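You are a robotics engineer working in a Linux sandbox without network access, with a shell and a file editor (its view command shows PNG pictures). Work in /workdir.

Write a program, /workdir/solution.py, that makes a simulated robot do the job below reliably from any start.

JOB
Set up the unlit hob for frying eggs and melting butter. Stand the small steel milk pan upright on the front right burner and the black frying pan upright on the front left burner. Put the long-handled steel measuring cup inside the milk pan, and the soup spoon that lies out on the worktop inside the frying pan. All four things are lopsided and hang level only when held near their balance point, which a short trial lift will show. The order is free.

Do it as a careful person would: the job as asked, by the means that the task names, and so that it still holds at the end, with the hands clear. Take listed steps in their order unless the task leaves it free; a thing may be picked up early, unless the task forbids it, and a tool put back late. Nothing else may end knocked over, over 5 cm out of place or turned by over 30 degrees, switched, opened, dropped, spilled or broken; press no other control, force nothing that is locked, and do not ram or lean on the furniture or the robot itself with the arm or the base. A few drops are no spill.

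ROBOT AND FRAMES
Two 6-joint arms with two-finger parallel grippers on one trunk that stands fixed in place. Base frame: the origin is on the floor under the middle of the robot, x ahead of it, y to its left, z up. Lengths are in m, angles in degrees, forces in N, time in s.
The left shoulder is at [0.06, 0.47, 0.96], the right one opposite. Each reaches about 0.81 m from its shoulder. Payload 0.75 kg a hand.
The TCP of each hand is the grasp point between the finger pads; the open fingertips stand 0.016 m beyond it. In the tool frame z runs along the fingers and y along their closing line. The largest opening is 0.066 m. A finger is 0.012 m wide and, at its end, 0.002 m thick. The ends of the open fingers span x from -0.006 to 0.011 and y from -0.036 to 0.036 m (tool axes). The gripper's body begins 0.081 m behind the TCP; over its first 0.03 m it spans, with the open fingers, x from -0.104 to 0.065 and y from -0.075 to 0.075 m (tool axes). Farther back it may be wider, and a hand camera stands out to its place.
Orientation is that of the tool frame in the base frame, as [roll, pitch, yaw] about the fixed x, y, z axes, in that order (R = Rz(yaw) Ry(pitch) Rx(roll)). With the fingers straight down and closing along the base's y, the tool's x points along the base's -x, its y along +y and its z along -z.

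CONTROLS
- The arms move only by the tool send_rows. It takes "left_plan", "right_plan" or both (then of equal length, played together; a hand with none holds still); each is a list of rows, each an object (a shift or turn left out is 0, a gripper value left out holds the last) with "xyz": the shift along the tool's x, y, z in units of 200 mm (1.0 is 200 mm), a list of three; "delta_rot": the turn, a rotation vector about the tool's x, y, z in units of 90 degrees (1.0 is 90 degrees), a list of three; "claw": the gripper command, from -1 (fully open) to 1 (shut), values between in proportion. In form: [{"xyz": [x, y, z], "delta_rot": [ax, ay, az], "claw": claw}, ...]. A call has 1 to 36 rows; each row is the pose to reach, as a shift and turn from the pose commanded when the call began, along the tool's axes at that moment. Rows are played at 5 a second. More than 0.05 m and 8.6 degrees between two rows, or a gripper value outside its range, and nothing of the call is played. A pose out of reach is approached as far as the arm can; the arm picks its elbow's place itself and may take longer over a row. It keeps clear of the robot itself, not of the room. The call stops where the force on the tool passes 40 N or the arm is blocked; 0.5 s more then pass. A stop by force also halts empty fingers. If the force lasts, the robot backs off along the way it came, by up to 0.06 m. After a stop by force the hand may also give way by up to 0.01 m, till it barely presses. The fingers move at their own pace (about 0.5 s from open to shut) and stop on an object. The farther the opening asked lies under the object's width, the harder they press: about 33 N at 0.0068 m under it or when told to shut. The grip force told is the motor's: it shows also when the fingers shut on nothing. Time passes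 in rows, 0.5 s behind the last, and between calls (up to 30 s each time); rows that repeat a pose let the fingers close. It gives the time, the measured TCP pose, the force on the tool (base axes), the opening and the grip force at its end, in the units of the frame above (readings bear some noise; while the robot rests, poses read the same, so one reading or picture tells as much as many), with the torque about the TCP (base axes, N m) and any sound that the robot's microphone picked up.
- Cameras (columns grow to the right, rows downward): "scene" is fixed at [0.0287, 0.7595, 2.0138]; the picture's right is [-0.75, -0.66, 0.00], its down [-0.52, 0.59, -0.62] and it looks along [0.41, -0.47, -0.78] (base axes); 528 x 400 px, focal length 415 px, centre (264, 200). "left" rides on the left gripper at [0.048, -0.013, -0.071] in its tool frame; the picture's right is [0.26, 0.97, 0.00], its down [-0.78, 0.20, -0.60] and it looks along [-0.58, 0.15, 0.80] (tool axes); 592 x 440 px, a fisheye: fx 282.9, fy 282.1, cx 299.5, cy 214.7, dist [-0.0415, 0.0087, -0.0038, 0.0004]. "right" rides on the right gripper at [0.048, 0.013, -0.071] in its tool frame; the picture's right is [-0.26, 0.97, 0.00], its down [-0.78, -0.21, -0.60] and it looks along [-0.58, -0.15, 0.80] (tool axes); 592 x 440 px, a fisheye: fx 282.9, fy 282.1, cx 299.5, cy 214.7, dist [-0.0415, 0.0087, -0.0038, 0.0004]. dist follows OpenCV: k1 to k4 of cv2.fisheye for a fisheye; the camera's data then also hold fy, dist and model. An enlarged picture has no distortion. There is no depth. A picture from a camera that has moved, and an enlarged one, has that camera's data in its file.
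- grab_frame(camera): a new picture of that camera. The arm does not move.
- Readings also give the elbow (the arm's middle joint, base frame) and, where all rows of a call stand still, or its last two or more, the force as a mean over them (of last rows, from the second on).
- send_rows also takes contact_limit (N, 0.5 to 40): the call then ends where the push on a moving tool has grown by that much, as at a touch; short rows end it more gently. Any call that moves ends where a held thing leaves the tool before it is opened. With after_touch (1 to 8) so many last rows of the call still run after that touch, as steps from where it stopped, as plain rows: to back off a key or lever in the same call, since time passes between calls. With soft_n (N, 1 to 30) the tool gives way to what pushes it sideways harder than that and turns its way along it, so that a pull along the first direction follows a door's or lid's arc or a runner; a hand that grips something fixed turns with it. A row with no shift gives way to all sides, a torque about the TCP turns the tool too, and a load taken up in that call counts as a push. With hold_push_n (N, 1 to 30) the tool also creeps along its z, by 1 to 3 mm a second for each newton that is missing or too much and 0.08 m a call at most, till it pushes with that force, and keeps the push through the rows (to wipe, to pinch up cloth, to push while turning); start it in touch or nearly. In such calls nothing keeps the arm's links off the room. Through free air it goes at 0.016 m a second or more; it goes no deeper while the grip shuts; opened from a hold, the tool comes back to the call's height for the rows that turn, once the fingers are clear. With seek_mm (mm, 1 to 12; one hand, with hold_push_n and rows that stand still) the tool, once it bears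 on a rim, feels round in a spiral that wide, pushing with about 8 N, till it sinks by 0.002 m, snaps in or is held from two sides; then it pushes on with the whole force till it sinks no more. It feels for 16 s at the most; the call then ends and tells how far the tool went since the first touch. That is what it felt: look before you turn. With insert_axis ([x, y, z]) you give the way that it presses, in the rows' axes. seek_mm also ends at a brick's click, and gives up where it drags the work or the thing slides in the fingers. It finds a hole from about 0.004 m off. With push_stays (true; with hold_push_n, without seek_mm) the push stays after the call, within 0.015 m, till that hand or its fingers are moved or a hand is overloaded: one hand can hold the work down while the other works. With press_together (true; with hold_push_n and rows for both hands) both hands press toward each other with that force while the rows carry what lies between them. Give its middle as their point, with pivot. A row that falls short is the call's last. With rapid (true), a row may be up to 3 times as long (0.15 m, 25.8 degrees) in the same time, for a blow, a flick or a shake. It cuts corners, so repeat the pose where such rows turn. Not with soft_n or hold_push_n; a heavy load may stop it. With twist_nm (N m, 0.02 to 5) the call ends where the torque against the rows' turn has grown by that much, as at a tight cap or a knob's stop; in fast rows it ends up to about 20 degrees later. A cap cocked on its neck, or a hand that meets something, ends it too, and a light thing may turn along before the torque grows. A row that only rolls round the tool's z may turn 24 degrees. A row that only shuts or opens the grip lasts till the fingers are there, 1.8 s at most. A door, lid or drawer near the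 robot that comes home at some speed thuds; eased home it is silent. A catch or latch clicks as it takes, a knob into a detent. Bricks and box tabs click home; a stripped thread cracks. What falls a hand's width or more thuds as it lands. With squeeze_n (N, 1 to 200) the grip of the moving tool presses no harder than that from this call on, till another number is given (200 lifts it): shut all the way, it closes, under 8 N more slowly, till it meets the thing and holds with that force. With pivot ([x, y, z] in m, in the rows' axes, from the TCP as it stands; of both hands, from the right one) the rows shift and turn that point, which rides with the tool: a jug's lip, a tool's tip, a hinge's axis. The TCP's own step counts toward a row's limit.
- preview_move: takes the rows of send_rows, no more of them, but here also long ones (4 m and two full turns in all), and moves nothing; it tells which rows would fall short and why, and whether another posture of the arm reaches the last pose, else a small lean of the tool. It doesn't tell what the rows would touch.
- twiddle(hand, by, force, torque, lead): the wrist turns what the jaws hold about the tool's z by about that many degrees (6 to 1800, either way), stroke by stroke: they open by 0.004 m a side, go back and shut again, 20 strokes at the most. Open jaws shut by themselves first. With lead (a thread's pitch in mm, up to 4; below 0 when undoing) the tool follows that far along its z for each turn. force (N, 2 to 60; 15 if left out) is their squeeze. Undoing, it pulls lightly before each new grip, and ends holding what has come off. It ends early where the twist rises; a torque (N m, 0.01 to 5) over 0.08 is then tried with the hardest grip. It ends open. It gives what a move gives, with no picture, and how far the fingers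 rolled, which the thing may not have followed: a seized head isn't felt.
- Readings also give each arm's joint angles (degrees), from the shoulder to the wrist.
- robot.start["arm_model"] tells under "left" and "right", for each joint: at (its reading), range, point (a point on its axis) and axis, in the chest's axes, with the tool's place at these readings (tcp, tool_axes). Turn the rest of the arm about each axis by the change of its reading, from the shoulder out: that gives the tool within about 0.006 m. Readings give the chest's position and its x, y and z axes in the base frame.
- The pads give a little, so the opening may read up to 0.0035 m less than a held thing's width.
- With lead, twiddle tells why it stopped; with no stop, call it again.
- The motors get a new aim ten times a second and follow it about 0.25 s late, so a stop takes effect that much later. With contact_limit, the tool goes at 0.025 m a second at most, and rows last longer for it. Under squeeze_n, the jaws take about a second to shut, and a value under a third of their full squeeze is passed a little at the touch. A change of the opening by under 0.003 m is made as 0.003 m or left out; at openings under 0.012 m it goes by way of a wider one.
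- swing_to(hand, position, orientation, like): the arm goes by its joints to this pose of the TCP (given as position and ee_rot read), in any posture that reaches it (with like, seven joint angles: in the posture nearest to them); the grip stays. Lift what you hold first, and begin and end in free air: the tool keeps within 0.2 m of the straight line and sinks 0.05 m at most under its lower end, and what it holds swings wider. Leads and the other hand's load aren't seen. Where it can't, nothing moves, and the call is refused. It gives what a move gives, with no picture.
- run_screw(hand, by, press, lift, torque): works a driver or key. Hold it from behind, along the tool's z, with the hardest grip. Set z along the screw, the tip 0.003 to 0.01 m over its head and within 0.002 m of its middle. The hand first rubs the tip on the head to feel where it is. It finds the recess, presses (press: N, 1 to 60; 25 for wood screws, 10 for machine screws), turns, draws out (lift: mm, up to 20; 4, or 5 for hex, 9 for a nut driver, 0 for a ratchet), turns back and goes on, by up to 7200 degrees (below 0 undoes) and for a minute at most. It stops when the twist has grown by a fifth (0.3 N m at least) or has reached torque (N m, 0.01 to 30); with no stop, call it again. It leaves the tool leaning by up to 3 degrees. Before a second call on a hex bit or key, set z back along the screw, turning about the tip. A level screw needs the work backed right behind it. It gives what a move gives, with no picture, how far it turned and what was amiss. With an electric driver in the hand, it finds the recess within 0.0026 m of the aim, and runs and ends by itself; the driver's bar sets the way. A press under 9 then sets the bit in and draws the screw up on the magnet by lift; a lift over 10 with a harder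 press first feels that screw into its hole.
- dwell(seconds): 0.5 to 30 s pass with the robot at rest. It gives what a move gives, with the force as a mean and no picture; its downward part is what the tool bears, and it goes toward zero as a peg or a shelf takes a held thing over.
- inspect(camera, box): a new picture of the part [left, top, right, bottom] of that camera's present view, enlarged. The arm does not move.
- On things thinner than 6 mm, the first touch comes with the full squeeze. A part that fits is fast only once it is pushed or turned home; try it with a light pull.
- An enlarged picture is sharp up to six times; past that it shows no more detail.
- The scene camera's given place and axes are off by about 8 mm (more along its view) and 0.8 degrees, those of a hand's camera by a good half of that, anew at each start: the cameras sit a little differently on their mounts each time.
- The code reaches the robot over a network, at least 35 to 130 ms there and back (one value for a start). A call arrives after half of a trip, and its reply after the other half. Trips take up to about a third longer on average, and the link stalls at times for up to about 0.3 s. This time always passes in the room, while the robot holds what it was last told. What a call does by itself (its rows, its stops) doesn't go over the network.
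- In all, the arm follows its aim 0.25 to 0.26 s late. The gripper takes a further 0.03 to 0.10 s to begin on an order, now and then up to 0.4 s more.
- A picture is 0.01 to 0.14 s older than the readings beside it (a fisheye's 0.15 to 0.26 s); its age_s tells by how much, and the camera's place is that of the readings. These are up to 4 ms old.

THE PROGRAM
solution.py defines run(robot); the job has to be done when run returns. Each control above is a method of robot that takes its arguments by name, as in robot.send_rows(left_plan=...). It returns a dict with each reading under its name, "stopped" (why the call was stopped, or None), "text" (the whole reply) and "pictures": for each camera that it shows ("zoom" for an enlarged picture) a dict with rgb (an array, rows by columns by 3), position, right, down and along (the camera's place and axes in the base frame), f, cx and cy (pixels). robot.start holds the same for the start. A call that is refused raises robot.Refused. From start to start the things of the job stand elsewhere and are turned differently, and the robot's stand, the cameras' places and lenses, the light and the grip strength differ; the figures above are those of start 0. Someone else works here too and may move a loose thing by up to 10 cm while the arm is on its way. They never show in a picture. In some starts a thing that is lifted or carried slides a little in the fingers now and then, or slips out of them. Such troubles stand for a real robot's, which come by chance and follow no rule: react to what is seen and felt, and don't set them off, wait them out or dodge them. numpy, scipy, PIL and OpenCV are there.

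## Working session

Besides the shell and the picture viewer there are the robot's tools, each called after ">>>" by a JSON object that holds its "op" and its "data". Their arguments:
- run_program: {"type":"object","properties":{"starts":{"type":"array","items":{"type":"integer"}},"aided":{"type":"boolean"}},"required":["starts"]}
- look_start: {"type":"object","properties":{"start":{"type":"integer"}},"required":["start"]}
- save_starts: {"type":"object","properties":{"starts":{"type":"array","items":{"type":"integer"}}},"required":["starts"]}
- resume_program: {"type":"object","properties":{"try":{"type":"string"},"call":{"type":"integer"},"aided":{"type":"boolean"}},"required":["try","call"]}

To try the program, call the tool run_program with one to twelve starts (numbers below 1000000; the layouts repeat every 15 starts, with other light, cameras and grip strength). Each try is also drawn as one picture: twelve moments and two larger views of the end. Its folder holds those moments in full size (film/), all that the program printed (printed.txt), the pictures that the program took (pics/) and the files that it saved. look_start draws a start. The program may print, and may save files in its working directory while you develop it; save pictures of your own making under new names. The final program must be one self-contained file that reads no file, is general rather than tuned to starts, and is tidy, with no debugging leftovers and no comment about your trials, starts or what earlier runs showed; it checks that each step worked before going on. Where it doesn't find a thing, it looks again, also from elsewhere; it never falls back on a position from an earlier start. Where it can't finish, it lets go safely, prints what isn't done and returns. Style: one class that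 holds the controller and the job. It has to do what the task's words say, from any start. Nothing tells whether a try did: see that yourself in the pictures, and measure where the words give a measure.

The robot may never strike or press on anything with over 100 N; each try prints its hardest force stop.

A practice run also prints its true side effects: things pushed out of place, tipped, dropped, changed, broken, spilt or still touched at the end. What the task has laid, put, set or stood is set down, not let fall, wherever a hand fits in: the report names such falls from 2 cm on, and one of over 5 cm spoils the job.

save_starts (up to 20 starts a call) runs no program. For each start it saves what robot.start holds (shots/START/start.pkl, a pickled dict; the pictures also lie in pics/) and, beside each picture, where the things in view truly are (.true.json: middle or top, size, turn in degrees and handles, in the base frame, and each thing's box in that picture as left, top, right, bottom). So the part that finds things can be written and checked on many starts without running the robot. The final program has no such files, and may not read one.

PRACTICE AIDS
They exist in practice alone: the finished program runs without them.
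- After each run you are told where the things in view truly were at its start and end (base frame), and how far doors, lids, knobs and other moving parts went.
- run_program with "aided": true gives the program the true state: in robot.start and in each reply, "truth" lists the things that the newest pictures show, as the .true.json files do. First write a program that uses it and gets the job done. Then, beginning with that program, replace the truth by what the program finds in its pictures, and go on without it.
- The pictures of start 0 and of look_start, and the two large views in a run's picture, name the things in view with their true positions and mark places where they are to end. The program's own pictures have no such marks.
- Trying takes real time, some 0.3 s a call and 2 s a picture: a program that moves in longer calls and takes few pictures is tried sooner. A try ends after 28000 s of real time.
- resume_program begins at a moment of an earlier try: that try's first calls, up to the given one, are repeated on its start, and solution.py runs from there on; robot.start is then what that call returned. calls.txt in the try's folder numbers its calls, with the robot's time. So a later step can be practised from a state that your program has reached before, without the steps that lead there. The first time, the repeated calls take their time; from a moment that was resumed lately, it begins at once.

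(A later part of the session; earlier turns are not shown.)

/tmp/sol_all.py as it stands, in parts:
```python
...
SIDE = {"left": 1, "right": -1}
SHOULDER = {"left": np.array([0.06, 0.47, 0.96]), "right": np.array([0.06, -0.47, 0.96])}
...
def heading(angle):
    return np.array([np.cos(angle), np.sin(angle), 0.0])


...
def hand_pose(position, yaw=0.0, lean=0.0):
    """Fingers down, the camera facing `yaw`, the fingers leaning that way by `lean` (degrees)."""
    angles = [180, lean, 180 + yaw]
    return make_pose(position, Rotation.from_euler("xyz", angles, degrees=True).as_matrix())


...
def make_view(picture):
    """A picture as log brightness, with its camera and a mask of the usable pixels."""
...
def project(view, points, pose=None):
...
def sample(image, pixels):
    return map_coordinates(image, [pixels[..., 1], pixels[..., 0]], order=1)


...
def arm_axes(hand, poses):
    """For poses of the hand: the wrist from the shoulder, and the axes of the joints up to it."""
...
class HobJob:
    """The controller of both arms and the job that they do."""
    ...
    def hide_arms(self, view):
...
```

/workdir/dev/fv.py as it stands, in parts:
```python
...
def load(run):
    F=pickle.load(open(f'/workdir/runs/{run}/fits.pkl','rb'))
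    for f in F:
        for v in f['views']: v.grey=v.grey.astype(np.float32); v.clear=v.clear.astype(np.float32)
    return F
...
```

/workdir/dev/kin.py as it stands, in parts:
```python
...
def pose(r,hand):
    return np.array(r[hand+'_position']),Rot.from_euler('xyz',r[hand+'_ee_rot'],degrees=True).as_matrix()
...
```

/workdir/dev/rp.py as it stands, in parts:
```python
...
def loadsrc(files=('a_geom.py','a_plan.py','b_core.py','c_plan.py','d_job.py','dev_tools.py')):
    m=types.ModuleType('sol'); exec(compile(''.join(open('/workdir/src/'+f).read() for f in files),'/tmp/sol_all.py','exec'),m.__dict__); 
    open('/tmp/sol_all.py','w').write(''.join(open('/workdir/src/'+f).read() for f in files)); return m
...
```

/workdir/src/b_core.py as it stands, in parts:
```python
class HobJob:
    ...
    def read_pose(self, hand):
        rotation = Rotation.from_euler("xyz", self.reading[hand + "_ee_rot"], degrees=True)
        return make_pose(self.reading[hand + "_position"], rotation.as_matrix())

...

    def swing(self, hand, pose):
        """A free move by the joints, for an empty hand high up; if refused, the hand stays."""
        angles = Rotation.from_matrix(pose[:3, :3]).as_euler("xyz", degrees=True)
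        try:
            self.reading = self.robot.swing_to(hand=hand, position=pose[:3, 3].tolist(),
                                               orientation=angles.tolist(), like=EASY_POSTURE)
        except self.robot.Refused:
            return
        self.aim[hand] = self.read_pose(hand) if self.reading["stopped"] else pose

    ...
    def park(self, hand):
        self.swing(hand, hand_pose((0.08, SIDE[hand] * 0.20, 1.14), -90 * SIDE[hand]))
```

```bash
cd /workdir/dev && cat > t45.py <<'EOF'
from pp import *
S=loadsrc(); C=pickle.load(open('cams.pkl','rb')); st=pickle.load(open('/workdir/shots/0/start.pkl','rb'))
def view(c):
    j={k:(np.array(v) if isinstance(v,list) else v) for k,v in c.items()}; j['rgb']=np.zeros((400,528,3)); return S.make_view(j)
v=view(C[69]); d=v.pose[:3,:3]@np.r_[(np.array([449,310])-v.centre)/v.focal,1]; print('pole',v.pose[:3,3]+d*(0.90-v.pose[2,3])/d[2])
X,Y=np.meshgrid(np.arange(.26,.66,.01),np.arange(-.95,.95,.01)); G=np.c_[X.ravel(),Y.ravel(),0*X.ravel()+.91]
class R: start=st
job=S.HobJob(R())
for ang,r,z in ((86,.27,1.14),(110,.27,1.14),(120,.30,1.12),(135,.27,1.14),(135,.32,1.10),(135,.36,1.10),(150,.30,1.14),(150,.38,1.10),(170,.38,1.10)):
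    rd=dict(st)
    for h,s in S.SIDE.items():
        p=S.SHOULDER[h]+r*S.heading(np.radians(-s*ang)); p[2]=z; pose=S.hand_pose(p,-s*ang)
        w,_,fore,_=S.arm_axes(h,pose); rd[h+'_position']=p; rd[h+'_ee_rot']=[180,0,180-s*ang]; rd[h+'_elbow']=S.SHOULDER[h]+w-S.ARM_LINK*fore
    job.reading=rd; out=[]
    for k,c in C.items():
        v=view(c); a=S.sample(v.clear,S.project(v,G))>.5; job.hide_arms(v); b=S.sample(v.clear,S.project(v,G))>.5
        out.append((round(float(max((a&~b)[G[:,1]>.3].mean(),(a&~b)[G[:,1]<-.35].mean())),2),round(float((a&~b)[abs(G[:,1])<.35].mean()),2),k))
    print(ang,r,z,p.round(2),rd[h+'_elbow'].round(2),sorted(out)[::-1][:6],sorted([o[1] for o in out])[::-1][:6])
out=[]
for k,c in C.items():
    v=view(c); a=S.sample(v.clear,S.project(v,G))>.5; out.append((round(float(min(a[G[:,1]>.3].mean(),a[G[:,1]<-.35].mean())),2),k))
print('in frame',sorted(out)[:15])
EOF
python3 t45.py
```

```text
pole [-0.19691927  0.04663458  0.9       ]
86 0.27 1.14 [ 0.08 -0.2   1.14] [ 0.06 -0.49  1.26] [(0.57, 0.65, 69), (0.54, 0.74, 1089), (0.47, 0.68, 1085), (0.43, 0.2, 1057), (0.35, 0.46, 61), (0.34, 0.58, 33)] [0.74, 0.68, 0.65, 0.58, 0.46, 0.29]
110 0.27 1.14 [-0.03 -0.22  1.14] [ 0.07 -0.49  1.26] [(0.29, 0.63, 1089), (0.22, 0.5, 69), (0.12, 0.46, 1085), (0.08, 0.31, 33), (0.08, 0.16, 1057), (0.07, 0.23, 61)] [0.63, 0.5, 0.46, 0.31, 0.23, 0.16]
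120 0.3 1.12 [-0.09 -0.21  1.12] [ 0.06 -0.47  1.26] [(0.1, 0.49, 1089), (0.06, 0.16, 33), (0.04, 0.37, 69), (0.04, 0.11, 61), (0.03, 0.32, 1085), (0.02, 0.03, 1093)] [0.49, 0.37, 0.32, 0.16, 0.11, 0.11]
135 0.27 1.14 [-0.13 -0.28  1.14] [ 0.08 -0.49  1.26] [(0.09, 0.13, 33), (0.07, 0.09, 61), (0.06, 0.29, 1085), (0.05, 0.5, 1089), (0.04, 0.38, 69), (0.04, 0.03, 1093)] [0.5, 0.38, 0.29, 0.15, 0.13, 0.09]
135 0.32 1.1 [-0.17 -0.24  1.1 ] [ 0.05 -0.46  1.26] [(0.04, 0.08, 33), (0.03, 0.06, 61), (0.02, 0.31, 1089), (0.02, 0.18, 1085), (0.01, 0.22, 69), (0.01, 0.01, 1093)] [0.31, 0.22, 0.18, 0.08, 0.06, 0.06]
135 0.36 1.1 [-0.19 -0.22  1.1 ] [ 0.02 -0.43  1.26] [(0.01, 0.05, 33), (0.0, 0.2, 1089), (0.0, 0.13, 69), (0.0, 0.1, 1085), (0.0, 0.03, 61), (0.0, 0.01, 1057)] [0.2, 0.13, 0.1, 0.05, 0.03, 0.01]
150 0.3 1.14 [-0.2  -0.32  1.14] [ 0.05 -0.47  1.26] [(0.05, 0.07, 33), (0.04, 0.06, 61), (0.03, 0.32, 1089), (0.03, 0.18, 1085), (0.01, 0.23, 69), (0.01, 0.01, 1093)] [0.32, 0.23, 0.18, 0.07, 0.07, 0.06]
150 0.38 1.1 [-0.27 -0.28  1.1 ] [-0.01 -0.43  1.25] [(0.0, 0.09, 1089), (0.0, 0.05, 69), (0.0, 0.03, 1085), (0.0, 0.01, 61), (0.0, 0.01, 33), (0.0, 0.0, 1099)] [0.09, 0.05, 0.03, 0.01, 0.01, 0.0]
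170 0.38 1.1 [-0.31 -0.4   1.1 ] [-0.02 -0.46  1.25] [(0.0, 0.06, 1089), (0.0, 0.03, 69), (0.0, 0.02, 1085), (0.0, 0.0, 1099), (0.0, 0.0, 1098), (0.0, 0.0, 1097)] [0.06, 0.03, 0.02, 0.0, 0.0, 0.0]
in frame [(0.63, 1095), (0.64, 30), (0.65, 1073), (0.66, 15), (0.69, 60), (0.69, 1035), (0.69, 1041), (0.69, 1065), (0.69, 1088), (0.7, 8), (0.71, 1021), (0.71, 1096), (0.72, 1), (0.73, 45), (0.74, 44)]
```

```bash
cd /workdir && python3 - <<'EOF'
p='src/b_core.py'; s=open(p).read()
old=s[s.index("    def swing(self"):s.index("        angles = Rotation.from_matrix(pose[:3, :3]).as_euler")]
new='''    def swing(self, hand, pose):
        """A free move by the joints, for an empty hand high up; if refused, the hand stays."""
        if pose[0, 3] * self.read_pose(hand)[0, 3] < 0:    # round the inner side of the shoulder
            self.swing_straight(hand, hand_pose((0.12, SIDE[hand] * 0.20, 1.15), -78 * SIDE[hand]))
        self.swing_straight(hand, pose)

    def swing_straight(self, hand, pose):
'''
s=s.replace(old,new)
s=s.replace('''        self.swing(hand, hand_pose((0.08, SIDE[hand] * 0.20, 1.14), -90 * SIDE[hand]))''','''        """Swings an arm behind its shoulder, where it hides nothing from the scene camera."""
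        self.swing(hand, hand_pose((-0.29, SIDE[hand] * 0.34, 1.17), -160 * SIDE[hand]))''')
open(p,'w').write(s)
EOF
grep -n -i "stop" runs/029_start62/calls.txt; awk '{printf "%s:%s:%s ", $1,$2,substr($4,1,2)}' runs/029_start62/calls.txt | cut -c1-2600; head -3 runs/029_start62/calls.txt
```

```text
1:1.8:sw 2:5.1:sw 3:5.1:gr 4:5.2:in 5:5.3:in 6:5.4:in 7:5.5:in 8:5.6:in 9:5.7:in 10:5.8:in 11:5.8:in 12:5.9:in 13:11.5:sw 14:11.5:gr 15:13.7:sw 16:13.8:gr 17:15.8:sw 18:15.9:gr 19:18.1:sw 20:18.2:gr 21:20.8:sw 22:20.9:gr 23:32.3:se 24:35.5:se 25:36.5:se 26:37.5:se 27:38.2:se 28:38.3:gr 29:38.4:in 30:39.7:se 31:40.5:se 32:41.7:se 33:42.4:se 34:42.5:gr 35:42.6:in 36:43.7:se 37:44.5:se 38:45.2:se 39:46.0:se 40:47.6:se 41:48.8:se 42:49.7:se 43:49.8:gr 44:49.9:in 45:52.4:se 46:52.4:gr 47:52.5:in 48:53.8:se 49:53.9:gr 50:54.0:in 51:55.3:se 52:55.3:gr 53:55.4:in 54:56.9:se 55:57.0:gr 56:57.1:in 57:59.9:se 58:60.1:gr 59:60.2:in 60:61.7:se 61:61.8:gr 62:61.9:in 63:64.2:se 64:64.2:gr 65:64.3:in 66:65.8:se 67:65.9:gr 68:66.0:in 69:66.9:se 70:67.0:gr 71:67.1:in 72:68.1:se 73:68.9:se 74:69.7:se 75:70.5:se 76:71.8:se 77:72.8:se 78:73.6:se 79:74.4:se 80:76.6:se 81:78.6:se 82:78.7:gr 83:78.8:in 84:81.1:se 85:86.0:se 86:87.0:se 87:87.1:gr 88:87.2:in 89:88.5:se 90:90.4:se 91:91.6:se 92:95.9:se 93:95.9:gr 94:99.1:se 95:99.2:gr 96:99.7:in 97:103.2:se 98:109.7:se 99:110.6:se 100:111.4:se 101:112.4:se 102:113.1:se 103:113.2:gr 104:113.3:in 105:114.6:se 106:115.6:se 107:116.8:se 108:117.5:se 109:117.6:gr 110:117.7:in 111:118.8:se 112:119.5:se 113:121.3:se 114:122.5:se 115:123.3:se 116:124.5:se 117:125.7:se 118:126.8:se 119:128.0:se 120:129.2:se 121:130.4:se 122:131.9:se 123:132.8:se 124:134.2:se 125:135.4:se 126:136.6:se 127:137.8:se 128:138.9:se 129:139.9:se 130:140.0:gr 131:140.1:in 132:141.1:se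 133:142.1:se 134:143.0:se 135:144.0:se 136:144.8:se 137:146.2:se 138:148.1:se 139:148.2:gr 140:148.3:in 141:151.2:se 142:153.1:sw 143:155.3:sw 144:155.3:gr 145:157.5:sw 146:157.6:gr 147:159.6:sw 148:159.7:gr 149:161.9:sw 150:162.0:gr 151:164.5:sw 152:164.6:gr 153:175.6:se 154:180.9:se 155:181.9:se 156:182.7:se 157:183.4:se 158:184.2:se 159:184.3:gr 160:184.4:in 161:185.7:se 162:186.4:se 163:187.6:se 164:187.7:gr 165:187.8:in 166:188.9:se 167:189.6:se 168:191.2:se 169:192.4:se 170:193.3:se 171:193.4:gr 172:193.5:in 173:195.4:se 174:195.5:gr 175:195.6:in 176:196.7:se 177:196.7:gr 178:196.8:in 179:199.1:se 180:200.0:se 181:201.0:se 182:202.0:se 183:203.0:se 184:204.0:se 185:205.4:se 186:207.4:se 187:208.6:se 188:211.4:se 189:211.5:gr 190:214.9:se 191:215.0:gr 192:215.4:in 193:219.1:se 194:221.3:se 195:222.3:se 196:222.4:gr 197:222.5:in 198:223.9:se 199:224.7:se 200:225.8:se 201:225.9:gr 202:226.0:in 203:227.1:se 204:227.8:se 205:228.6:se 206:229.4:se 207:230.2:se 208:231.7:se 209:232.9:se 210:233.8:se 211:233.9:gr 212:234.0:in 213:235.7:se 214:235.8:gr 215:235.9:in 216:237.1:se 217:237.
1 1.8 s swing_to
2 5.1 s swing_to
3 5.1 s grab_frame
```

View /workdir/runs/029_start62/film.png

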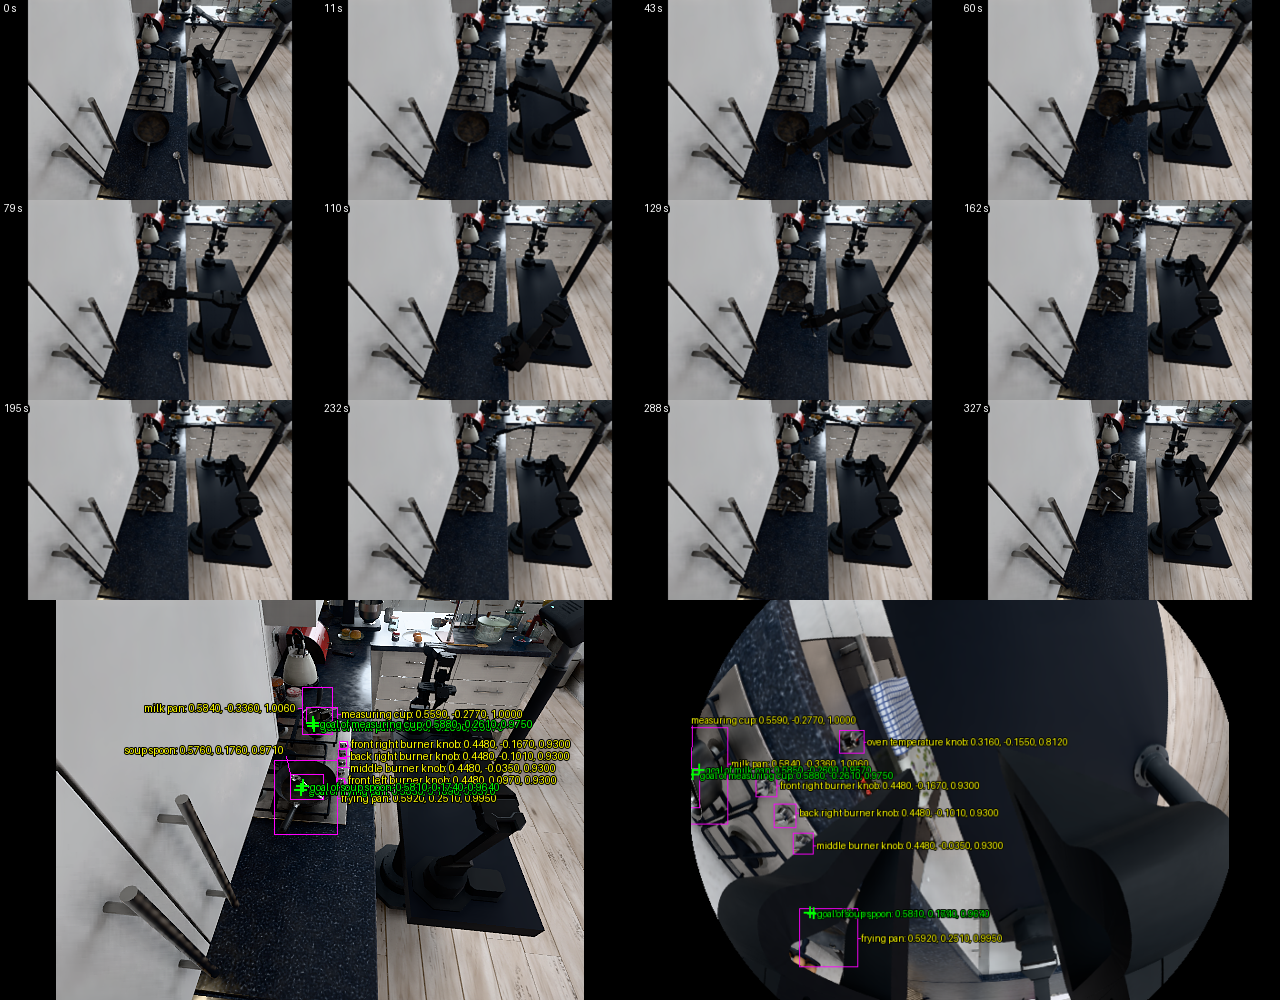

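```bash
cd /workdir && cat build.sh && cat src/trace.py | head -80 && ./build.sh && md5sum solution.py
```

```text
#!/bin/bash
cd /workdir/src
cat a_geom.py a_plan.py b_core.py c_plan.py d_job.py dev_tools.py trace.py "$@" > ../solution.py
python3 -m pyflakes ../solution.py 2>/dev/null | head; python3 -c "import sys; sys.path.insert(0,'..'); import solution"

import traceback
class Traced(HobJob):
    depth = 0
    def W(s):
        b = s.robot.truth.get('front left burner')
        if b is None or s.hob is None: return None
        return s.hob @ np.linalg.inv(make_pose([b['top'][0], b['top'][1] - 0.225, WORKTOP]))
    def err(s, name):
        t = s.robot.truth.get(name); W = s.W()
        if t is None or W is None or name not in s.things: return ''
        p = s.things[name]; c = apply(p, np.r_[-np.array(OFF[name][:2]) * (-1 if name == 'soup spoon' else 1), HALF[name]])
        dy = np.degrees(wrap(yaw_of(np.linalg.inv(W) @ p) - np.radians(t['yaw'] + (180 if name == 'soup spoon' else 0))))
        return 'err %s yaw %.1f tilt %.1f/%s truth %s' % (np.round(1000 * (c - apply(W, t['centre'])), 1).tolist(), dy, tilt_of(p), t['tilt'], t['centre'] + [t['yaw']] + t['foot_top_z'])
    def state(s, hand):
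        r = s.reading
        return '#%d t %.0f at %s lag %s F %s open %.4f' % (len(s.robot.log) - 1, r['t'], np.round(s.true_pose(hand)[:3, 3], 4).tolist(), mm(s.lag(hand)), r[hand + '_contact_force'], s.opening(hand))
    def play(s, hand, poses, **k):
        r = HobJob.play(s, hand, poses, **k); say('      play', len(poses), s.state(hand), r or ''); 
        if r: print('STOP', s.reading['t'], r[:70])
        return r
    def let_go(s, hand, opening):
        s.robot.inspect(camera='scene', box=[0, 0, 528, 400])
        for n, t in s.robot.truth.items():
            if HAND.get(n) == hand: say('  before opening', n, t['centre'], t['yaw'], 'tilt', t['tilt'], s.state(hand))
        HobJob.let_go(s, hand, opening)
    def grip(s, hand, opening, rows=2):
        HobJob.grip(s, hand, opening, rows); say('      grip', opening, s.state(hand))
    def plan(s, name):
        p = HobJob.plan(s, name)
        if p is None: say('PLAN', name, None); print('no plan', name); return p
        c = p.grasp.contact
        say('PLAN', name, 'r %.3f az %4.0f tilt %2.0f' % (np.hypot(*c[:2]), np.degrees(np.arctan2(c[1], c[0])), 180 - tilt_of(p.grasp.pose)), 'yaw %4.0f>%4.0f' % (np.degrees(yaw_of(s.things[name])), np.degrees(yaw_of(p.goal))), 'cost %.2f' % p.cost)
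        return p
    def fit_arm(s, hand):
        m, e = s.fixes[hand][-1]; before = e - m @ s.arm_error[hand]; HobJob.fit_arm(s, hand)
        say('    fix', len(s.fixes[hand]), mm(before), 'mount', mm(s.arm_error[hand][6:12]))
    def keep(s, kind, name, views, prior, extra=None):
        small = [SimpleNamespace(**{**vars(v), 'grey': v.grey.astype(np.float16), 'clear': v.clear > 0.5, 'edges': None}) for v in views]
        FITS.append(dict(kind=kind, name=name, views=small, prior=prior, n=len(s.robot.log) - 1, truth=s.robot.truth.get(name), W=s.W(), hand=s.true_pose(HAND[name]), things=dict(s.things), hob=s.hob, extra=extra))
    def glance(s, name, *a):
        v = HobJob.glance(s, name, *a); s.keep('track' if not s.load else 'held' if s.load.name == name else 'still', name, v, s.things[name], s.load and dict(vars(s.load))); return v
FITS = []
SCORES = []
def _wrap_score(f):
    def g(*a):
        v = f(*a); SCORES.append(round(v, 2)); return v
    return g
visible_score = _wrap_score(visible_score)
_so = search_outline
def search_outline(*a):
    r = _so(*a); SCORES.append([round(x[0], 2) for x in r]); return r
def _wrap(n):
    def f(s, *a):
        name = a[0] if a and isinstance(a[0], str) else s.load.name
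        if n in ('reach', 'lift', 'carry', 'set_down', 'look_for', 'try_to_place', 'give_up_load'): say(' >', n, name)
        if n == 'search': s.keep('search', name, a[1] if len(a[1]) < 4 else [], s.things.get(name), a[2:])
        SCORES.clear(); t0 = time.process_time()
        r = getattr(HobJob, n)(s, *a)
        ok = r is None or bool(r)
        say('  <', n, name, 'ok' if ok else 'FAIL', list(SCORES), '#%d' % (len(s.robot.log) - 1), s.err(name), 'slide %.0f droop %s' % (1000 * apply(s.load.held - s.load.gripped, s.load.grasp.contact)[2], np.degrees(s.droop()).round().tolist()) if s.load else '', 'cpu %.1f' % (time.process_time() - t0))
        if not ok and n != 'try_to_place': print('fail', n, name, 't', round(s.reading['t']))
        SCORES.clear()
        return r
    setattr(Traced, n, f)
for n in ('search', 'track', 'firmly_held', 'reach', 'lift', 'carry', 'set_down', 'look_for', 'try_to_place', 'stands_still', 'give_up_load'): _wrap(n)
HALF = {'frying pan': 0.038, 'milk pan': 0.049, 'measuring cup': 0.026, 'soup spoon': 0.009}
def PICK(name, grasps): return grasps
def run(robot):
    rec = Recorder(robot)
    try: Traced(rec).run()
    except Exception: print(traceback.format_exc()[-900:]); say(traceback.format_exc())
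    finally: dump(rec); pickle.dump(FITS, open('fits.pkl', 'wb'))
4ff98b5983534d9886b6a6ddedf8c8d0  solution.py
```

>>> {"op": "run_program", "data": {"starts": [62,69,1089,1085], "aided": true}}

```text
start 62: the program ran to its end; ended at 28 s after 25 calls; force stops 0; side effects: none; picture: runs/030_start62/film.png
truly, at the start (base frame, m): milk pan middle [0.506, -0.51, 0.959], turned -5.0 degrees; front right burner top [0.585, -0.26, 0.957], turned -90.0 degrees; frying pan middle [0.55, 0.547, 0.948], turned 90.0 degrees; front left burner top [0.585, 0.19, 0.957], turned -90.0 degrees; measuring cup middle [0.468, -0.691, 0.936], turned -145.0 degrees; soup spoon middle [0.351, 0.702, 0.919], turned -72.0 degrees; front left burner knob middle [0.448, 0.097, 0.93], turned to 0.0 degrees (shut 0.0, open 180.0); back left burner knob middle [0.448, 0.031, 0.93], turned to 0.0 degrees (shut 0.0, open 180.0); middle burner knob middle [0.448, -0.035, 0.93], turned to 0.0 degrees (shut 0.0, open 180.0); oven function knob middle [0.316, 0.035, 0.812], turned to 0.0 degrees (shut 0.0, open 180.0); back right burner knob middle [0.448, -0.101, 0.93], turned to 0.0 degrees (shut 0.0, open 180.0); front left burner cap middle [0.585, 0.19, 0.938], turned -90.0 degrees; front right burner knob middle [0.448, -0.167, 0.93], turned to 0.0 degrees (shut 0.0, open 180.0); oven temperature knob middle [0.316, -0.155, 0.812], turned to -0.0 degrees (shut 0.0, open 290.0)
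truly, at the end (base frame, m): milk pan middle [0.506, -0.51, 0.959], turned -5.0 degrees; front right burner top [0.585, -0.26, 0.957], turned -90.0 degrees; frying pan middle [0.55, 0.547, 0.948], turned 90.0 degrees; front left burner top [0.585, 0.19, 0.957], turned -90.0 degrees; measuring cup middle [0.468, -0.691, 0.936], turned -145.0 degrees; soup spoon middle [0.351, 0.702, 0.919], turned -72.0 degrees; front left burner cap middle [0.585, 0.19, 0.938], turned -90.0 degrees; left pan support middle [0.69, 0.188, 0.938], turned -90.0 degrees; egg stand middle [0.845, 0.395, 1.04], turned 0.0 degrees
truly, parts that move: front left burner knob turns from 0 (shut) to 180 (open) degrees: 0 at the start, 0 to 0 on the way, 0 at the end; back left burner knob turns from 0 (shut) to 180 (open) degrees: 0 at the start, 0 to 0 on the way, 0 at the end; middle burner knob turns from 0 (shut) to 180 (open) degrees: 0 at the start, 0 to 0 on the way, 0 at the end; oven function knob turns from 0 (shut) to 180 (open) degrees: 0 at the start, 0 to 0 on the way, 0 at the end; back right burner knob turns from 0 (shut) to 180 (open) degrees: 0 at the start, 0 to 0 on the way, 0 at the end; front right burner knob turns from 0 (shut) to 180 (open) degrees: 0 at the start, 0 to 0 on the way, 0 at the end; oven temperature knob turns from 0 (shut) to 290 (open) degrees: -0 at the start, -0 to -0 on the way, -0 at the end
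Traceback (most recent call last):
  File "solution.py", line 1623, in run
    try: Traced(rec).run()
         ~~~~~~~~~~~~~~~^^
  File "solution.py", line 1517, in run
    self.set_up_hob()
    ~~~~~~~~~~~~~~~^^
  File "solution.py", line 1504, in set_up_hob
    self.search(name, views, *self.side_of(name))
    ~~~~~~~~~~~^^^^^^^^^^^^^^^^^^^^^^^^^^^^^^^^^^
  File "solution.py", line 1611, in f
    r = getattr(HobJob, n)(s, *a)
  File "solution.py", line 1194, in search
    for score, pose in search_outline(*model, low, high, [make_pose(level * UP)],
                       ~~~~~~~~~~~~~~^^^^^^^^^^^^^^^^^^^^^^^^^^^^^^^^^^^^^^^^^^^^
TypeError: search_outline() got an unexpected keyword argument 'possible'

start 69: the program ran to its end; ended at 28 s after 25 calls; force stops 0; side effects: none; picture: runs/030_start69/film.png
truly, at the start (base frame, m): milk pan middle [0.309, -0.407, 0.959], turned 95.0 degrees; front right burner top [0.535, -0.26, 0.957], turned -90.0 degrees; frying pan middle [0.5, 0.547, 0.948], turned 90.0 degrees; front left burner top [0.535, 0.19, 0.957], turned -90.0 degrees; measuring cup middle [0.328, -0.816, 0.936], turned -110.0 degrees; soup spoon middle [0.298, 0.609, 0.919], turned -79.0 degrees; front right burner knob middle [0.398, -0.167, 0.93], turned to 0.0 degrees (shut 0.0, open 180.0); back right burner knob middle [0.398, -0.101, 0.93], turned to 0.0 degrees (shut 0.0, open 180.0); front left burner knob middle [0.398, 0.097, 0.93], turned to 0.0 degrees (shut 0.0, open 180.0); back left burner knob middle [0.398, 0.031, 0.93], turned to 0.0 degrees (shut 0.0, open 180.0); middle burner knob middle [0.398, -0.035, 0.93], turned to 0.0 degrees (shut 0.0, open 180.0); front right burner cap middle [0.535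, -0.26, 0.938], turned -90.0 degrees; oven function knob middle [0.266, 0.035, 0.812], turned to -0.0 degrees (shut 0.0, open 180.0); oven temperature knob middle [0.266, -0.155, 0.812], turned to -0.0 degrees (shut 0.0, open 290.0); front left burner cap middle [0.535, 0.19, 0.938], turned -90.0 degrees; right pan support middle [0.64, -0.258, 0.938], turned -90.0 degrees
truly, at the end (base frame, m): milk pan middle [0.309, -0.407, 0.959], turned 95.0 degrees; front right burner top [0.535, -0.26, 0.957], turned -90.0 degrees; frying pan middle [0.5, 0.547, 0.948], turned 90.0 degrees; measuring cup middle [0.328, -0.816, 0.936], turned -110.0 degrees; soup spoon middle [0.298, 0.609, 0.919], turned -79.0 degrees; front left burner cap middle [0.535, 0.19, 0.938], turned -90.0 degrees; boiled egg middle [0.752, 0.426, 1.063], turned 0.0 degrees; boiled egg middle [0.752, 0.364, 1.063], turned 0.0 degrees; left pan support middle [0.64, 0.188, 0.938], turned -90.0 degrees; boiled egg middle [0.811, 0.445, 1.063], turned 0.0 degrees; egg stand middle [0.795, 0.395, 1.04], turned 0.0 degrees; front left burner knob middle [0.398, 0.097, 0.93], turned to 0.0 degrees (shut 0.0, open 180.0); boiled egg middle [0.811, 0.345, 1.063], turned 0.0 degrees
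truly, parts that move: front right burner knob turns from 0 (shut) to 180 (open) degrees: 0 at the start, 0 to 0 on the way, 0 at the end; back right burner knob turns from 0 (shut) to 180 (open) degrees: 0 at the start, 0 to 0 on the way, 0 at the end; front left burner knob turns from 0 (shut) to 180 (open) degrees: 0 at the start, 0 to 0 on the way, 0 at the end; back left burner knob turns from 0 (shut) to 180 (open) degrees: 0 at the start, 0 to 0 on the way, 0 at the end; middle burner knob turns from 0 (shut) to 180 (open) degrees: 0 at the start, 0 to 0 on the way, 0 at the end; oven function knob turns from 0 (shut) to 180 (open) degrees: -0 at the start, -0 to -0 on the way, -0 at the end; oven temperature knob turns from 0 (shut) to 290 (open) degrees: -0 at the start, -0 to -0 on the way, -0 at the end
Traceback (most recent call last):
  File "solution.py", line 1623, in run
    try: Traced(rec).run()
         ~~~~~~~~~~~~~~~^^
  File "solution.py", line 1517, in run
    self.set_up_hob()
    ~~~~~~~~~~~~~~~^^
  File "solution.py", line 1504, in set_up_hob
    self.search(name, views, *self.side_of(name))
    ~~~~~~~~~~~^^^^^^^^^^^^^^^^^^^^^^^^^^^^^^^^^^
  File "solution.py", line 1611, in f
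    r = getattr(HobJob, n)(s, *a)
  File "solution.py", line 1194, in search
    for score, pose in search_outline(*model, low, high, [make_pose(level * UP)],
                       ~~~~~~~~~~~~~~^^^^^^^^^^^^^^^^^^^^^^^^^^^^^^^^^^^^^^^^^^^^
TypeError: search_outline() got an unexpected keyword argument 'possible'

start 1089: the program ran to its end; ended at 27 s after 25 calls; force stops 0; side effects: none; picture: runs/030_start1089/film.png
truly, at the start (base frame, m): milk pan middle [0.309, -0.407, 0.959], turned 95.0 degrees; front right burner top [0.535, -0.26, 0.957], turned -90.0 degrees; frying pan middle [0.5, 0.547, 0.948], turned 90.0 degrees; front left burner top [0.535, 0.19, 0.957], turned -90.0 degrees; measuring cup middle [0.328, -0.816, 0.936], turned -110.0 degrees; soup spoon middle [0.298, 0.609, 0.919], turned -79.0 degrees; back left burner knob middle [0.398, 0.031, 0.93], turned to 0.0 degrees (shut 0.0, open 180.0); front left burner knob middle [0.398, 0.097, 0.93], turned to 0.0 degrees (shut 0.0, open 180.0); back right burner knob middle [0.398, -0.101, 0.93], turned to 0.0 degrees (shut 0.0, open 180.0); front right burner knob middle [0.398, -0.167, 0.93], turned to 0.0 degrees (shut 0.0, open 180.0); middle burner knob middle [0.398, -0.035, 0.93], turned to 0.0 degrees (shut 0.0, open 180.0); oven function knob middle [0.266, 0.035, 0.812], turned to 0.0 degrees (shut 0.0, open 180.0); oven temperature knob middle [0.266, -0.155, 0.812], turned to 0.0 degrees (shut 0.0, open 290.0); front left burner cap middle [0.535, 0.19, 0.938], turned -90.0 degrees; front right burner cap middle [0.535, -0.26, 0.938], turned -90.0 degrees; left pan support middle [0.64, 0.188, 0.938], turned -90.0 degrees
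truly, at the end (base frame, m): milk pan middle [0.309, -0.407, 0.959], turned 95.0 degrees; front right burner top [0.535, -0.26, 0.957], turned -90.0 degrees; frying pan middle [0.5, 0.547, 0.948], turned 90.0 degrees; measuring cup middle [0.328, -0.816, 0.936], turned -110.0 degrees; soup spoon middle [0.298, 0.609, 0.919], turned -79.0 degrees; boiled egg middle [0.752, 0.426, 1.063], turned 0.0 degrees; boiled egg middle [0.752, 0.364, 1.063], turned 0.0 degrees; front left burner knob middle [0.398, 0.097, 0.93], turned to 0.0 degrees (shut 0.0, open 180.0); left pan support middle [0.64, 0.188, 0.938], turned -90.0 degrees; boiled egg middle [0.811, 0.445, 1.063], turned 0.0 degrees; egg stand middle [0.795, 0.395, 1.04], turned 0.0 degrees; boiled egg middle [0.811, 0.345, 1.063], turned 0.0 degrees
truly, parts that move: back left burner knob turns from 0 (shut) to 180 (open) degrees: 0 at the start, 0 to 0 on the way, 0 at the end; front left burner knob turns from 0 (shut) to 180 (open) degrees: 0 at the start, 0 to 0 on the way, 0 at the end; back right burner knob turns from 0 (shut) to 180 (open) degrees: 0 at the start, 0 to 0 on the way, 0 at the end; front right burner knob turns from 0 (shut) to 180 (open) degrees: 0 at the start, 0 to 0 on the way, 0 at the end; middle burner knob turns from 0 (shut) to 180 (open) degrees: 0 at the start, 0 to 0 on the way, 0 at the end; oven function knob turns from 0 (shut) to 180 (open) degrees: 0 at the start, 0 to 0 on the way, 0 at the end; oven temperature knob turns from 0 (shut) to 290 (open) degrees: 0 at the start, 0 to 0 on the way, 0 at the end
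Traceback (most recent call last):
  File "solution.py", line 1623, in run
    try: Traced(rec).run()
         ~~~~~~~~~~~~~~~^^
  File "solution.py", line 1517, in run
    self.set_up_hob()
    ~~~~~~~~~~~~~~~^^
  File "solution.py", line 1504, in set_up_hob
    self.search(name, views, *self.side_of(name))
    ~~~~~~~~~~~^^^^^^^^^^^^^^^^^^^^^^^^^^^^^^^^^^
  File "solution.py", line 1611, in f
    r = getattr(HobJob, n)(s, *a)
  File "solution.py", line 1194, in search
    for score, pose in search_outline(*model, low, high, [make_pose(level * UP)],
                       ~~~~~~~~~~~~~~^^^^^^^^^^^^^^^^^^^^^^^^^^^^^^^^^^^^^^^^^^^^
TypeError: search_outline() got an unexpected keyword argument 'possible'

start 1085: the program ran to its end; ended at 28 s after 25 calls; force stops 0; side effects: none; picture: runs/030_start1085/film.png
truly, at the start (base frame, m): milk pan middle [0.448, -0.513, 0.959], turned -13.0 degrees; front right burner top [0.535, -0.26, 0.957], turned -90.0 degrees; frying pan middle [0.5, 0.547, 0.948], turned 90.0 degrees; front left burner top [0.535, 0.19, 0.957], turned -90.0 degrees; measuring cup middle [0.434, -0.747, 0.936], turned 12.0 degrees; soup spoon middle [0.341, 0.67, 0.919], turned -90.0 degrees; front right burner knob middle [0.398, -0.167, 0.93], turned to 0.0 degrees (shut 0.0, open 180.0); back right burner knob middle [0.398, -0.101, 0.93], turned to 0.0 degrees (shut 0.0, open 180.0); front left burner knob middle [0.398, 0.097, 0.93], turned to 0.0 degrees (shut 0.0, open 180.0); back left burner knob middle [0.398, 0.031, 0.93], turned to 0.0 degrees (shut 0.0, open 180.0); middle burner knob middle [0.398, -0.035, 0.93], turned to 0.0 degrees (shut 0.0, open 180.0); front right burner cap middle [0.535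, -0.26, 0.938], turned -90.0 degrees; oven function knob middle [0.266, 0.035, 0.812], turned to 0.0 degrees (shut 0.0, open 180.0); oven temperature knob middle [0.266, -0.155, 0.812], turned to -0.0 degrees (shut 0.0, open 290.0); front left burner cap middle [0.535, 0.19, 0.938], turned -90.0 degrees; right pan support middle [0.64, -0.258, 0.938], turned -90.0 degrees
truly, at the end (base frame, m): milk pan middle [0.448, -0.513, 0.959], turned -13.0 degrees; front right burner top [0.535, -0.26, 0.957], turned -90.0 degrees; frying pan middle [0.5, 0.547, 0.948], turned 90.0 degrees; measuring cup middle [0.434, -0.747, 0.936], turned 12.0 degrees; soup spoon middle [0.341, 0.67, 0.919], turned -90.0 degrees; boiled egg middle [0.752, 0.426, 1.063], turned 0.0 degrees; boiled egg middle [0.752, 0.364, 1.063], turned 0.0 degrees; front left burner knob middle [0.398, 0.097, 0.93], turned to 0.0 degrees (shut 0.0, open 180.0); left pan support middle [0.64, 0.188, 0.938], turned -90.0 degrees; egg stand middle [0.795, 0.395, 1.04], turned 0.0 degrees; boiled egg middle [0.811, 0.445, 1.063], turned 0.0 degrees; boiled egg middle [0.811, 0.345, 1.063], turned 0.0 degrees
truly, parts that move: front right burner knob turns from 0 (shut) to 180 (open) degrees: 0 at the start, 0 to 0 on the way, 0 at the end; back right burner knob turns from 0 (shut) to 180 (open) degrees: 0 at the start, 0 to 0 on the way, 0 at the end; front left burner knob turns from 0 (shut) to 180 (open) degrees: 0 at the start, 0 to 0 on the way, 0 at the end; back left burner knob turns from 0 (shut) to 180 (open) degrees: 0 at the start, 0 to 0 on the way, 0 at the end; middle burner knob turns from 0 (shut) to 180 (open) degrees: 0 at the start, 0 to 0 on the way, 0 at the end; oven function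 knob turns from 0 (shut) to 180 (open) degrees: 0 at the start, 0 to 0 on the way, 0 at the end; oven temperature knob turns from 0 (shut) to 290 (open) degrees: -0 at the start, -0 to -0 on the way, -0 at the end
Traceback (most recent call last):
  File "solution.py", line 1623, in run
    try: Traced(rec).run()
         ~~~~~~~~~~~~~~~^^
  File "solution.py", line 1517, in run
    self.set_up_hob()
    ~~~~~~~~~~~~~~~^^
  File "solution.py", line 1504, in set_up_hob
    self.search(name, views, *self.side_of(name))
    ~~~~~~~~~~~^^^^^^^^^^^^^^^^^^^^^^^^^^^^^^^^^^
  File "solution.py", line 1611, in f
    r = getattr(HobJob, n)(s, *a)
  File "solution.py", line 1194, in search
    for score, pose in search_outline(*model, low, high, [make_pose(level * UP)],
                       ~~~~~~~~~~~~~~^^^^^^^^^^^^^^^^^^^^^^^^^^^^^^^^^^^^^^^^^^^^
TypeError: search_outline() got an unexpected keyword argument 'possible'
```

```bash
cd /workdir && sed -i 's/^def search_outline(\*a):/def search_outline(*a, **k):/; s/r = _so(\*a);/r = _so(*a, **k);/' src/trace.py && ./build.sh && head -12 runs/030_start62/calls.txt | tr '\n' ';'; python3 - <<'EOF'
import pickle
L=pickle.load(open('/workdir/runs/030_start62/log.pkl','rb'))
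for i in (1,2,3,4): print(L[i][0],{k:v for k,v in L[i][2].items() if k.endswith(('position','joint angles','stopped')) and (k.startswith('left' if i<3 else 'right') or k=='stopped')})
EOF
```

```text
1 1.7 s swing_to;2 4.1 s swing_to;3 7.2 s swing_to;4 9.6 s swing_to;5 9.7 s grab_frame;6 9.8 s inspect;7 9.8 s inspect;8 9.9 s inspect;9 10.0 s inspect;10 10.1 s inspect;11 10.2 s inspect;12 10.3 s inspect;swing_to {'stopped': None, 'left_position': [0.1223, 0.1954, 1.1434], 'left_joint angles': [77.2, -11.6, 0.0, 86.7, 0.0, 106.7, -0.2]}
swing_to {'stopped': None, 'left_position': [-0.2899, 0.3388, 1.166], 'left_joint angles': [159.5, 7.8, 0.0, 59.4, -0.1, 113.6, -0.5]}
swing_to {'stopped': None, 'right_position': [0.1199, -0.2013, 1.1461], 'right_joint angles': [77.5, -13.4, 0.0, 87.8, -0.1, 106.2, -0.6]}
swing_to {'stopped': None, 'right_position': [-0.2894, -0.3392, 1.165], 'right_joint angles': [159.6, 7.6, 0.0, 59.8, -0.2, 113.4, -0.6]}
```

>>> {"op": "run_program", "data": {"starts": [62,69,1089,1085], "aided": true}}

```text
start 62: the program ran to its end; ended at 259 s after 277 calls; force stops 0; side effects: none; picture: runs/031_start62/film.png
truly, at the start (base frame, m): milk pan middle [0.506, -0.51, 0.959], turned -5.0 degrees; front right burner top [0.585, -0.26, 0.957], turned -90.0 degrees; frying pan middle [0.55, 0.547, 0.948], turned 90.0 degrees; front left burner top [0.585, 0.19, 0.957], turned -90.0 degrees; measuring cup middle [0.468, -0.691, 0.936], turned -145.0 degrees; soup spoon middle [0.351, 0.702, 0.919], turned -72.0 degrees; front left burner knob middle [0.448, 0.097, 0.93], turned to 0.0 degrees (shut 0.0, open 180.0); back left burner knob middle [0.448, 0.031, 0.93], turned to 0.0 degrees (shut 0.0, open 180.0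); middle burner knob middle [0.448, -0.035, 0.93], turned to 0.0 degrees (shut 0.0, open 180.0); oven function knob middle [0.316, 0.035, 0.812], turned to 0.0 degrees (shut 0.0, open 180.0); back right burner knob middle [0.448, -0.101, 0.93], turned to 0.0 degrees (shut 0.0, open 180.0); front left burner cap middle [0.585, 0.19, 0.938], turned -90.0 degrees; front right burner knob middle [0.448, -0.167, 0.93], turned to 0.0 degrees (shut 0.0, open 180.0); oven temperature knob middle [0.316, -0.155, 0.812], turned to -0.0 degrees (shut 0.0, open 290.0)
truly, at the end (base frame, m): milk pan middle [0.583, -0.336, 1.006], turned -90.0 degrees; front right burner top [0.585, -0.26, 0.957], turned -90.0 degrees; frying pan middle [0.586, 0.267, 0.995], turned 88.0 degrees; front left burner top [0.585, 0.19, 0.957], turned -90.0 degrees; measuring cup middle [0.556, -0.283, 1.0], turned -153.0 degrees; soup spoon middle [0.576, 0.192, 0.971], turned -32.0 degrees
truly, parts that move: front left burner knob turns from 0 (shut) to 180 (open) degrees: 0 at the start, 0 to 0 on the way, 0 at the end; back left burner knob turns from 0 (shut) to 180 (open) degrees: 0 at the start, 0 to 0 on the way, 0 at the end; middle burner knob turns from 0 (shut) to 180 (open) degrees: 0 at the start, 0 to 0 on the way, 0 at the end; oven function knob turns from 0 (shut) to 180 (open) degrees: 0 at the start, 0 to 0 on the way, 0 at the end; back right burner knob turns from 0 (shut) to 180 (open) degrees: 0 at the start, 0 to 0 on the way, 0 at the end; front right burner knob turns from 0 (shut) to 180 (open) degrees: 0 at the start, 0 to 0 on the way, 0 at the end; oven temperature knob turns from 0 (shut) to 290 (open) degrees: -0 at the start, -0 to -0 on the way, -0 at the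 end; kettle switch turns from 0 (shut) to 14 (open) degrees: 0 at the start, 0 to 0 on the way, 0 at the end

start 69: the program ran to its end; ended at 311 s after 301 calls; force stops 0; side effects: none; picture: runs/031_start69/film.png
truly, at the start (base frame, m): milk pan middle [0.309, -0.407, 0.959], turned 95.0 degrees; front right burner top [0.535, -0.26, 0.957], turned -90.0 degrees; frying pan middle [0.5, 0.547, 0.948], turned 90.0 degrees; front left burner top [0.535, 0.19, 0.957], turned -90.0 degrees; measuring cup middle [0.328, -0.816, 0.936], turned -110.0 degrees; soup spoon middle [0.298, 0.609, 0.919], turned -79.0 degrees; front right burner knob middle [0.398, -0.167, 0.93], turned to 0.0 degrees (shut 0.0, open 180.0); back right burner knob middle [0.398, -0.101, 0.93], turned to 0.0 degrees (shut 0.0, open 180.0); front left burner knob middle [0.398, 0.097, 0.93], turned to 0.0 degrees (shut 0.0, open 180.0); back left burner knob middle [0.398, 0.031, 0.93], turned to 0.0 degrees (shut 0.0, open 180.0); middle burner knob middle [0.398, -0.035, 0.93], turned to 0.0 degrees (shut 0.0, open 180.0); front right burner cap middle [0.535, -0.26, 0.938], turned -90.0 degrees; oven function knob middle [0.266, 0.035, 0.812], turned to -0.0 degrees (shut 0.0, open 180.0); oven temperature knob middle [0.266, -0.155, 0.812], turned to -0.0 degrees (shut 0.0, open 290.0); front left burner cap middle [0.535, 0.19, 0.938], turned -90.0 degrees; right pan support middle [0.64, -0.258, 0.938], turned -90.0 degrees
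truly, at the end (base frame, m): milk pan middle [0.461, -0.255, 1.006], turned 179.0 degrees; frying pan middle [0.537, 0.266, 0.995], turned 88.0 degrees; front left burner top [0.535, 0.19, 0.957], turned -90.0 degrees; measuring cup middle [0.564, -0.267, 0.999], turned -30.0 degrees; soup spoon middle [0.536, 0.187, 0.971], turned -62.0 degrees
truly, parts that move: front right burner knob turns from 0 (shut) to 180 (open) degrees: 0 at the start, 0 to 0 on the way, 0 at the end; back right burner knob turns from 0 (shut) to 180 (open) degrees: 0 at the start, 0 to 0 on the way, 0 at the end; front left burner knob turns from 0 (shut) to 180 (open) degrees: 0 at the start, 0 to 0 on the way, 0 at the end; back left burner knob turns from 0 (shut) to 180 (open) degrees: 0 at the start, 0 to 0 on the way, 0 at the end; middle burner knob turns from 0 (shut) to 180 (open) degrees: 0 at the start, 0 to 0 on the way, 0 at the end; oven function knob turns from 0 (shut) to 180 (open) degrees: -0 at the start, -0 to -0 on the way, -0 at the end; oven temperature knob turns from 0 (shut) to 290 (open) degrees: -0 at the start, -0 to -0 on the way, -0 at the end; built-in fridge door turns from 0 (shut) to 90 (open) degrees: 0 at the start, 0 to 0 on the way, 0 at the end
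fail track measuring cup t 230
fail reach measuring cup t 230

start 1089: the program ran to its end; ended at 362 s after 305 calls; force stops 0; side effects: milk pan tipped; picture: runs/031_start1089/film.png
truly, at the start (base frame, m): milk pan middle [0.309, -0.407, 0.959], turned 95.0 degrees; front right burner top [0.535, -0.26, 0.957], turned -90.0 degrees; frying pan middle [0.5, 0.547, 0.948], turned 90.0 degrees; front left burner top [0.535, 0.19, 0.957], turned -90.0 degrees; measuring cup middle [0.328, -0.816, 0.936], turned -110.0 degrees; soup spoon middle [0.298, 0.609, 0.919], turned -79.0 degrees; back left burner knob middle [0.398, 0.031, 0.93], turned to 0.0 degrees (shut 0.0, open 180.0); front left burner knob middle [0.398, 0.097, 0.93], turned to 0.0 degrees (shut 0.0, open 180.0); back right burner knob middle [0.398, -0.101, 0.93], turned to 0.0 degrees (shut 0.0, open 180.0); front right burner knob middle [0.398, -0.167, 0.93], turned to 0.0 degrees (shut 0.0, open 180.0); middle burner knob middle [0.398, -0.035, 0.93], turned to 0.0 degrees (shut 0.0, open 180.0); oven function knob middle [0.266, 0.035, 0.812], turned to 0.0 degrees (shut 0.0, open 180.0); oven temperature knob middle [0.266, -0.155, 0.812], turned to 0.0 degrees (shut 0.0, open 290.0); front left burner cap middle [0.535, 0.19, 0.938], turned -90.0 degrees; front right burner cap middle [0.535, -0.26, 0.938], turned -90.0 degrees; left pan support middle [0.64, 0.188, 0.938], turned -90.0 degrees
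truly, at the end (base frame, m): milk pan middle [0.45, -0.258, 0.967], turned -169.0 degrees; front right burner top [0.539, -0.305, 0.955], turned -85.0 degrees; frying pan middle [0.549, 0.269, 0.995], turned 76.0 degrees; front left burner top [0.556, 0.138, 0.957], turned -86.0 degrees; measuring cup middle [0.328, -0.816, 0.936], turned -110.0 degrees; soup spoon middle [0.531, 0.188, 0.971], turned -9.0 degrees
truly, parts that move: back left burner knob turns from 0 (shut) to 180 (open) degrees: 0 at the start, 0 to 0 on the way, 0 at the end; front left burner knob turns from 0 (shut) to 180 (open) degrees: 0 at the start, 0 to 0 on the way, 0 at the end; back right burner knob turns from 0 (shut) to 180 (open) degrees: 0 at the start, 0 to 0 on the way, 0 at the end; front right burner knob turns from 0 (shut) to 180 (open) degrees: 0 at the start, 0 to 0 on the way, 0 at the end; middle burner knob turns from 0 (shut) to 180 (open) degrees: 0 at the start, 0 to 0 on the way, 0 at the end; oven function knob turns from 0 (shut) to 180 (open) degrees: 0 at the start, 0 to 0 on the way, 0 at the end; oven temperature knob turns from 0 (shut) to 290 (open) degrees: 0 at the start, 0 to 0 on the way, 0 at the end; built-in fridge door turns from 0 (shut) to 90 (open) degrees: 0 at the start, 0 to 0 on the way, 0 at the end
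fail firmly_held frying pan t 59
fail track soup spoon t 97
fail reach soup spoon t 97
fail track soup spoon t 149
fail search milk pan t 233
fail search milk pan t 244
fail search milk pan t 269
fail look_for milk pan t 269
fail search milk pan t 287
fail search milk pan t 312
fail look_for milk pan t 312
fail search milk pan t 329
fail search milk pan t 356
fail look_for milk pan t 356
Not done: the milk pan isn't seen in its place.
Not done: the measuring cup isn't seen in its place.

start 1085: the program ran to its end; ended at 298 s after 300 calls; force stops 0; side effects: none; picture: runs/031_start1085/film.png
truly, at the start (base frame, m): milk pan middle [0.448, -0.513, 0.959], turned -13.0 degrees; front right burner top [0.535, -0.26, 0.957], turned -90.0 degrees; frying pan middle [0.5, 0.547, 0.948], turned 90.0 degrees; front left burner top [0.535, 0.19, 0.957], turned -90.0 degrees; measuring cup middle [0.434, -0.747, 0.936], turned 12.0 degrees; soup spoon middle [0.341, 0.67, 0.919], turned -90.0 degrees; front right burner knob middle [0.398, -0.167, 0.93], turned to 0.0 degrees (shut 0.0, open 180.0); back right burner knob middle [0.398, -0.101, 0.93], turned to 0.0 degrees (shut 0.0, open 180.0); front left burner knob middle [0.398, 0.097, 0.93], turned to 0.0 degrees (shut 0.0, open 180.0); back left burner knob middle [0.398, 0.031, 0.93], turned to 0.0 degrees (shut 0.0, open 180.0); middle burner knob middle [0.398, -0.035, 0.93], turned to 0.0 degrees (shut 0.0, open 180.0); front right burner cap middle [0.535, -0.26, 0.938], turned -90.0 degrees; oven function knob middle [0.266, 0.035, 0.812], turned to 0.0 degrees (shut 0.0, open 180.0); oven temperature knob middle [0.266, -0.155, 0.812], turned to -0.0 degrees (shut 0.0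, open 290.0); front left burner cap middle [0.535, 0.19, 0.938], turned -90.0 degrees; right pan support middle [0.64, -0.258, 0.938], turned -90.0 degrees
truly, at the end (base frame, m): milk pan middle [0.534, -0.339, 1.006], turned -89.0 degrees; front right burner top [0.535, -0.26, 0.957], turned -90.0 degrees; frying pan middle [0.537, 0.264, 0.995], turned 90.0 degrees; front left burner top [0.535, 0.19, 0.957], turned -90.0 degrees; measuring cup middle [0.561, -0.258, 0.999], turned 12.0 degrees; soup spoon middle [0.538, 0.186, 0.971], turned -45.0 degrees
truly, parts that move: front right burner knob turns from 0 (shut) to 180 (open) degrees: 0 at the start, 0 to 0 on the way, 0 at the end; back right burner knob turns from 0 (shut) to 180 (open) degrees: 0 at the start, 0 to 0 on the way, 0 at the end; front left burner knob turns from 0 (shut) to 180 (open) degrees: 0 at the start, 0 to 0 on the way, 0 at the end; back left burner knob turns from 0 (shut) to 180 (open) degrees: 0 at the start, 0 to 0 on the way, 0 at the end; middle burner knob turns from 0 (shut) to 180 (open) degrees: 0 at the start, 0 to 0 on the way, 0 at the end; oven function knob turns from 0 (shut) to 180 (open) degrees: 0 at the start, 0 to 0 on the way, 0 at the end; oven temperature knob turns from 0 (shut) to 290 (open) degrees: -0 at the start, -0 to -0 on the way, -0 at the end; built-in fridge door turns from 0 (shut) to 90 (open) degrees: 0 at the start, 0 to 0 on the way, 0 at the end
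fail track milk pan t 171
fail reach milk pan t 171
fail search milk pan t 273
```

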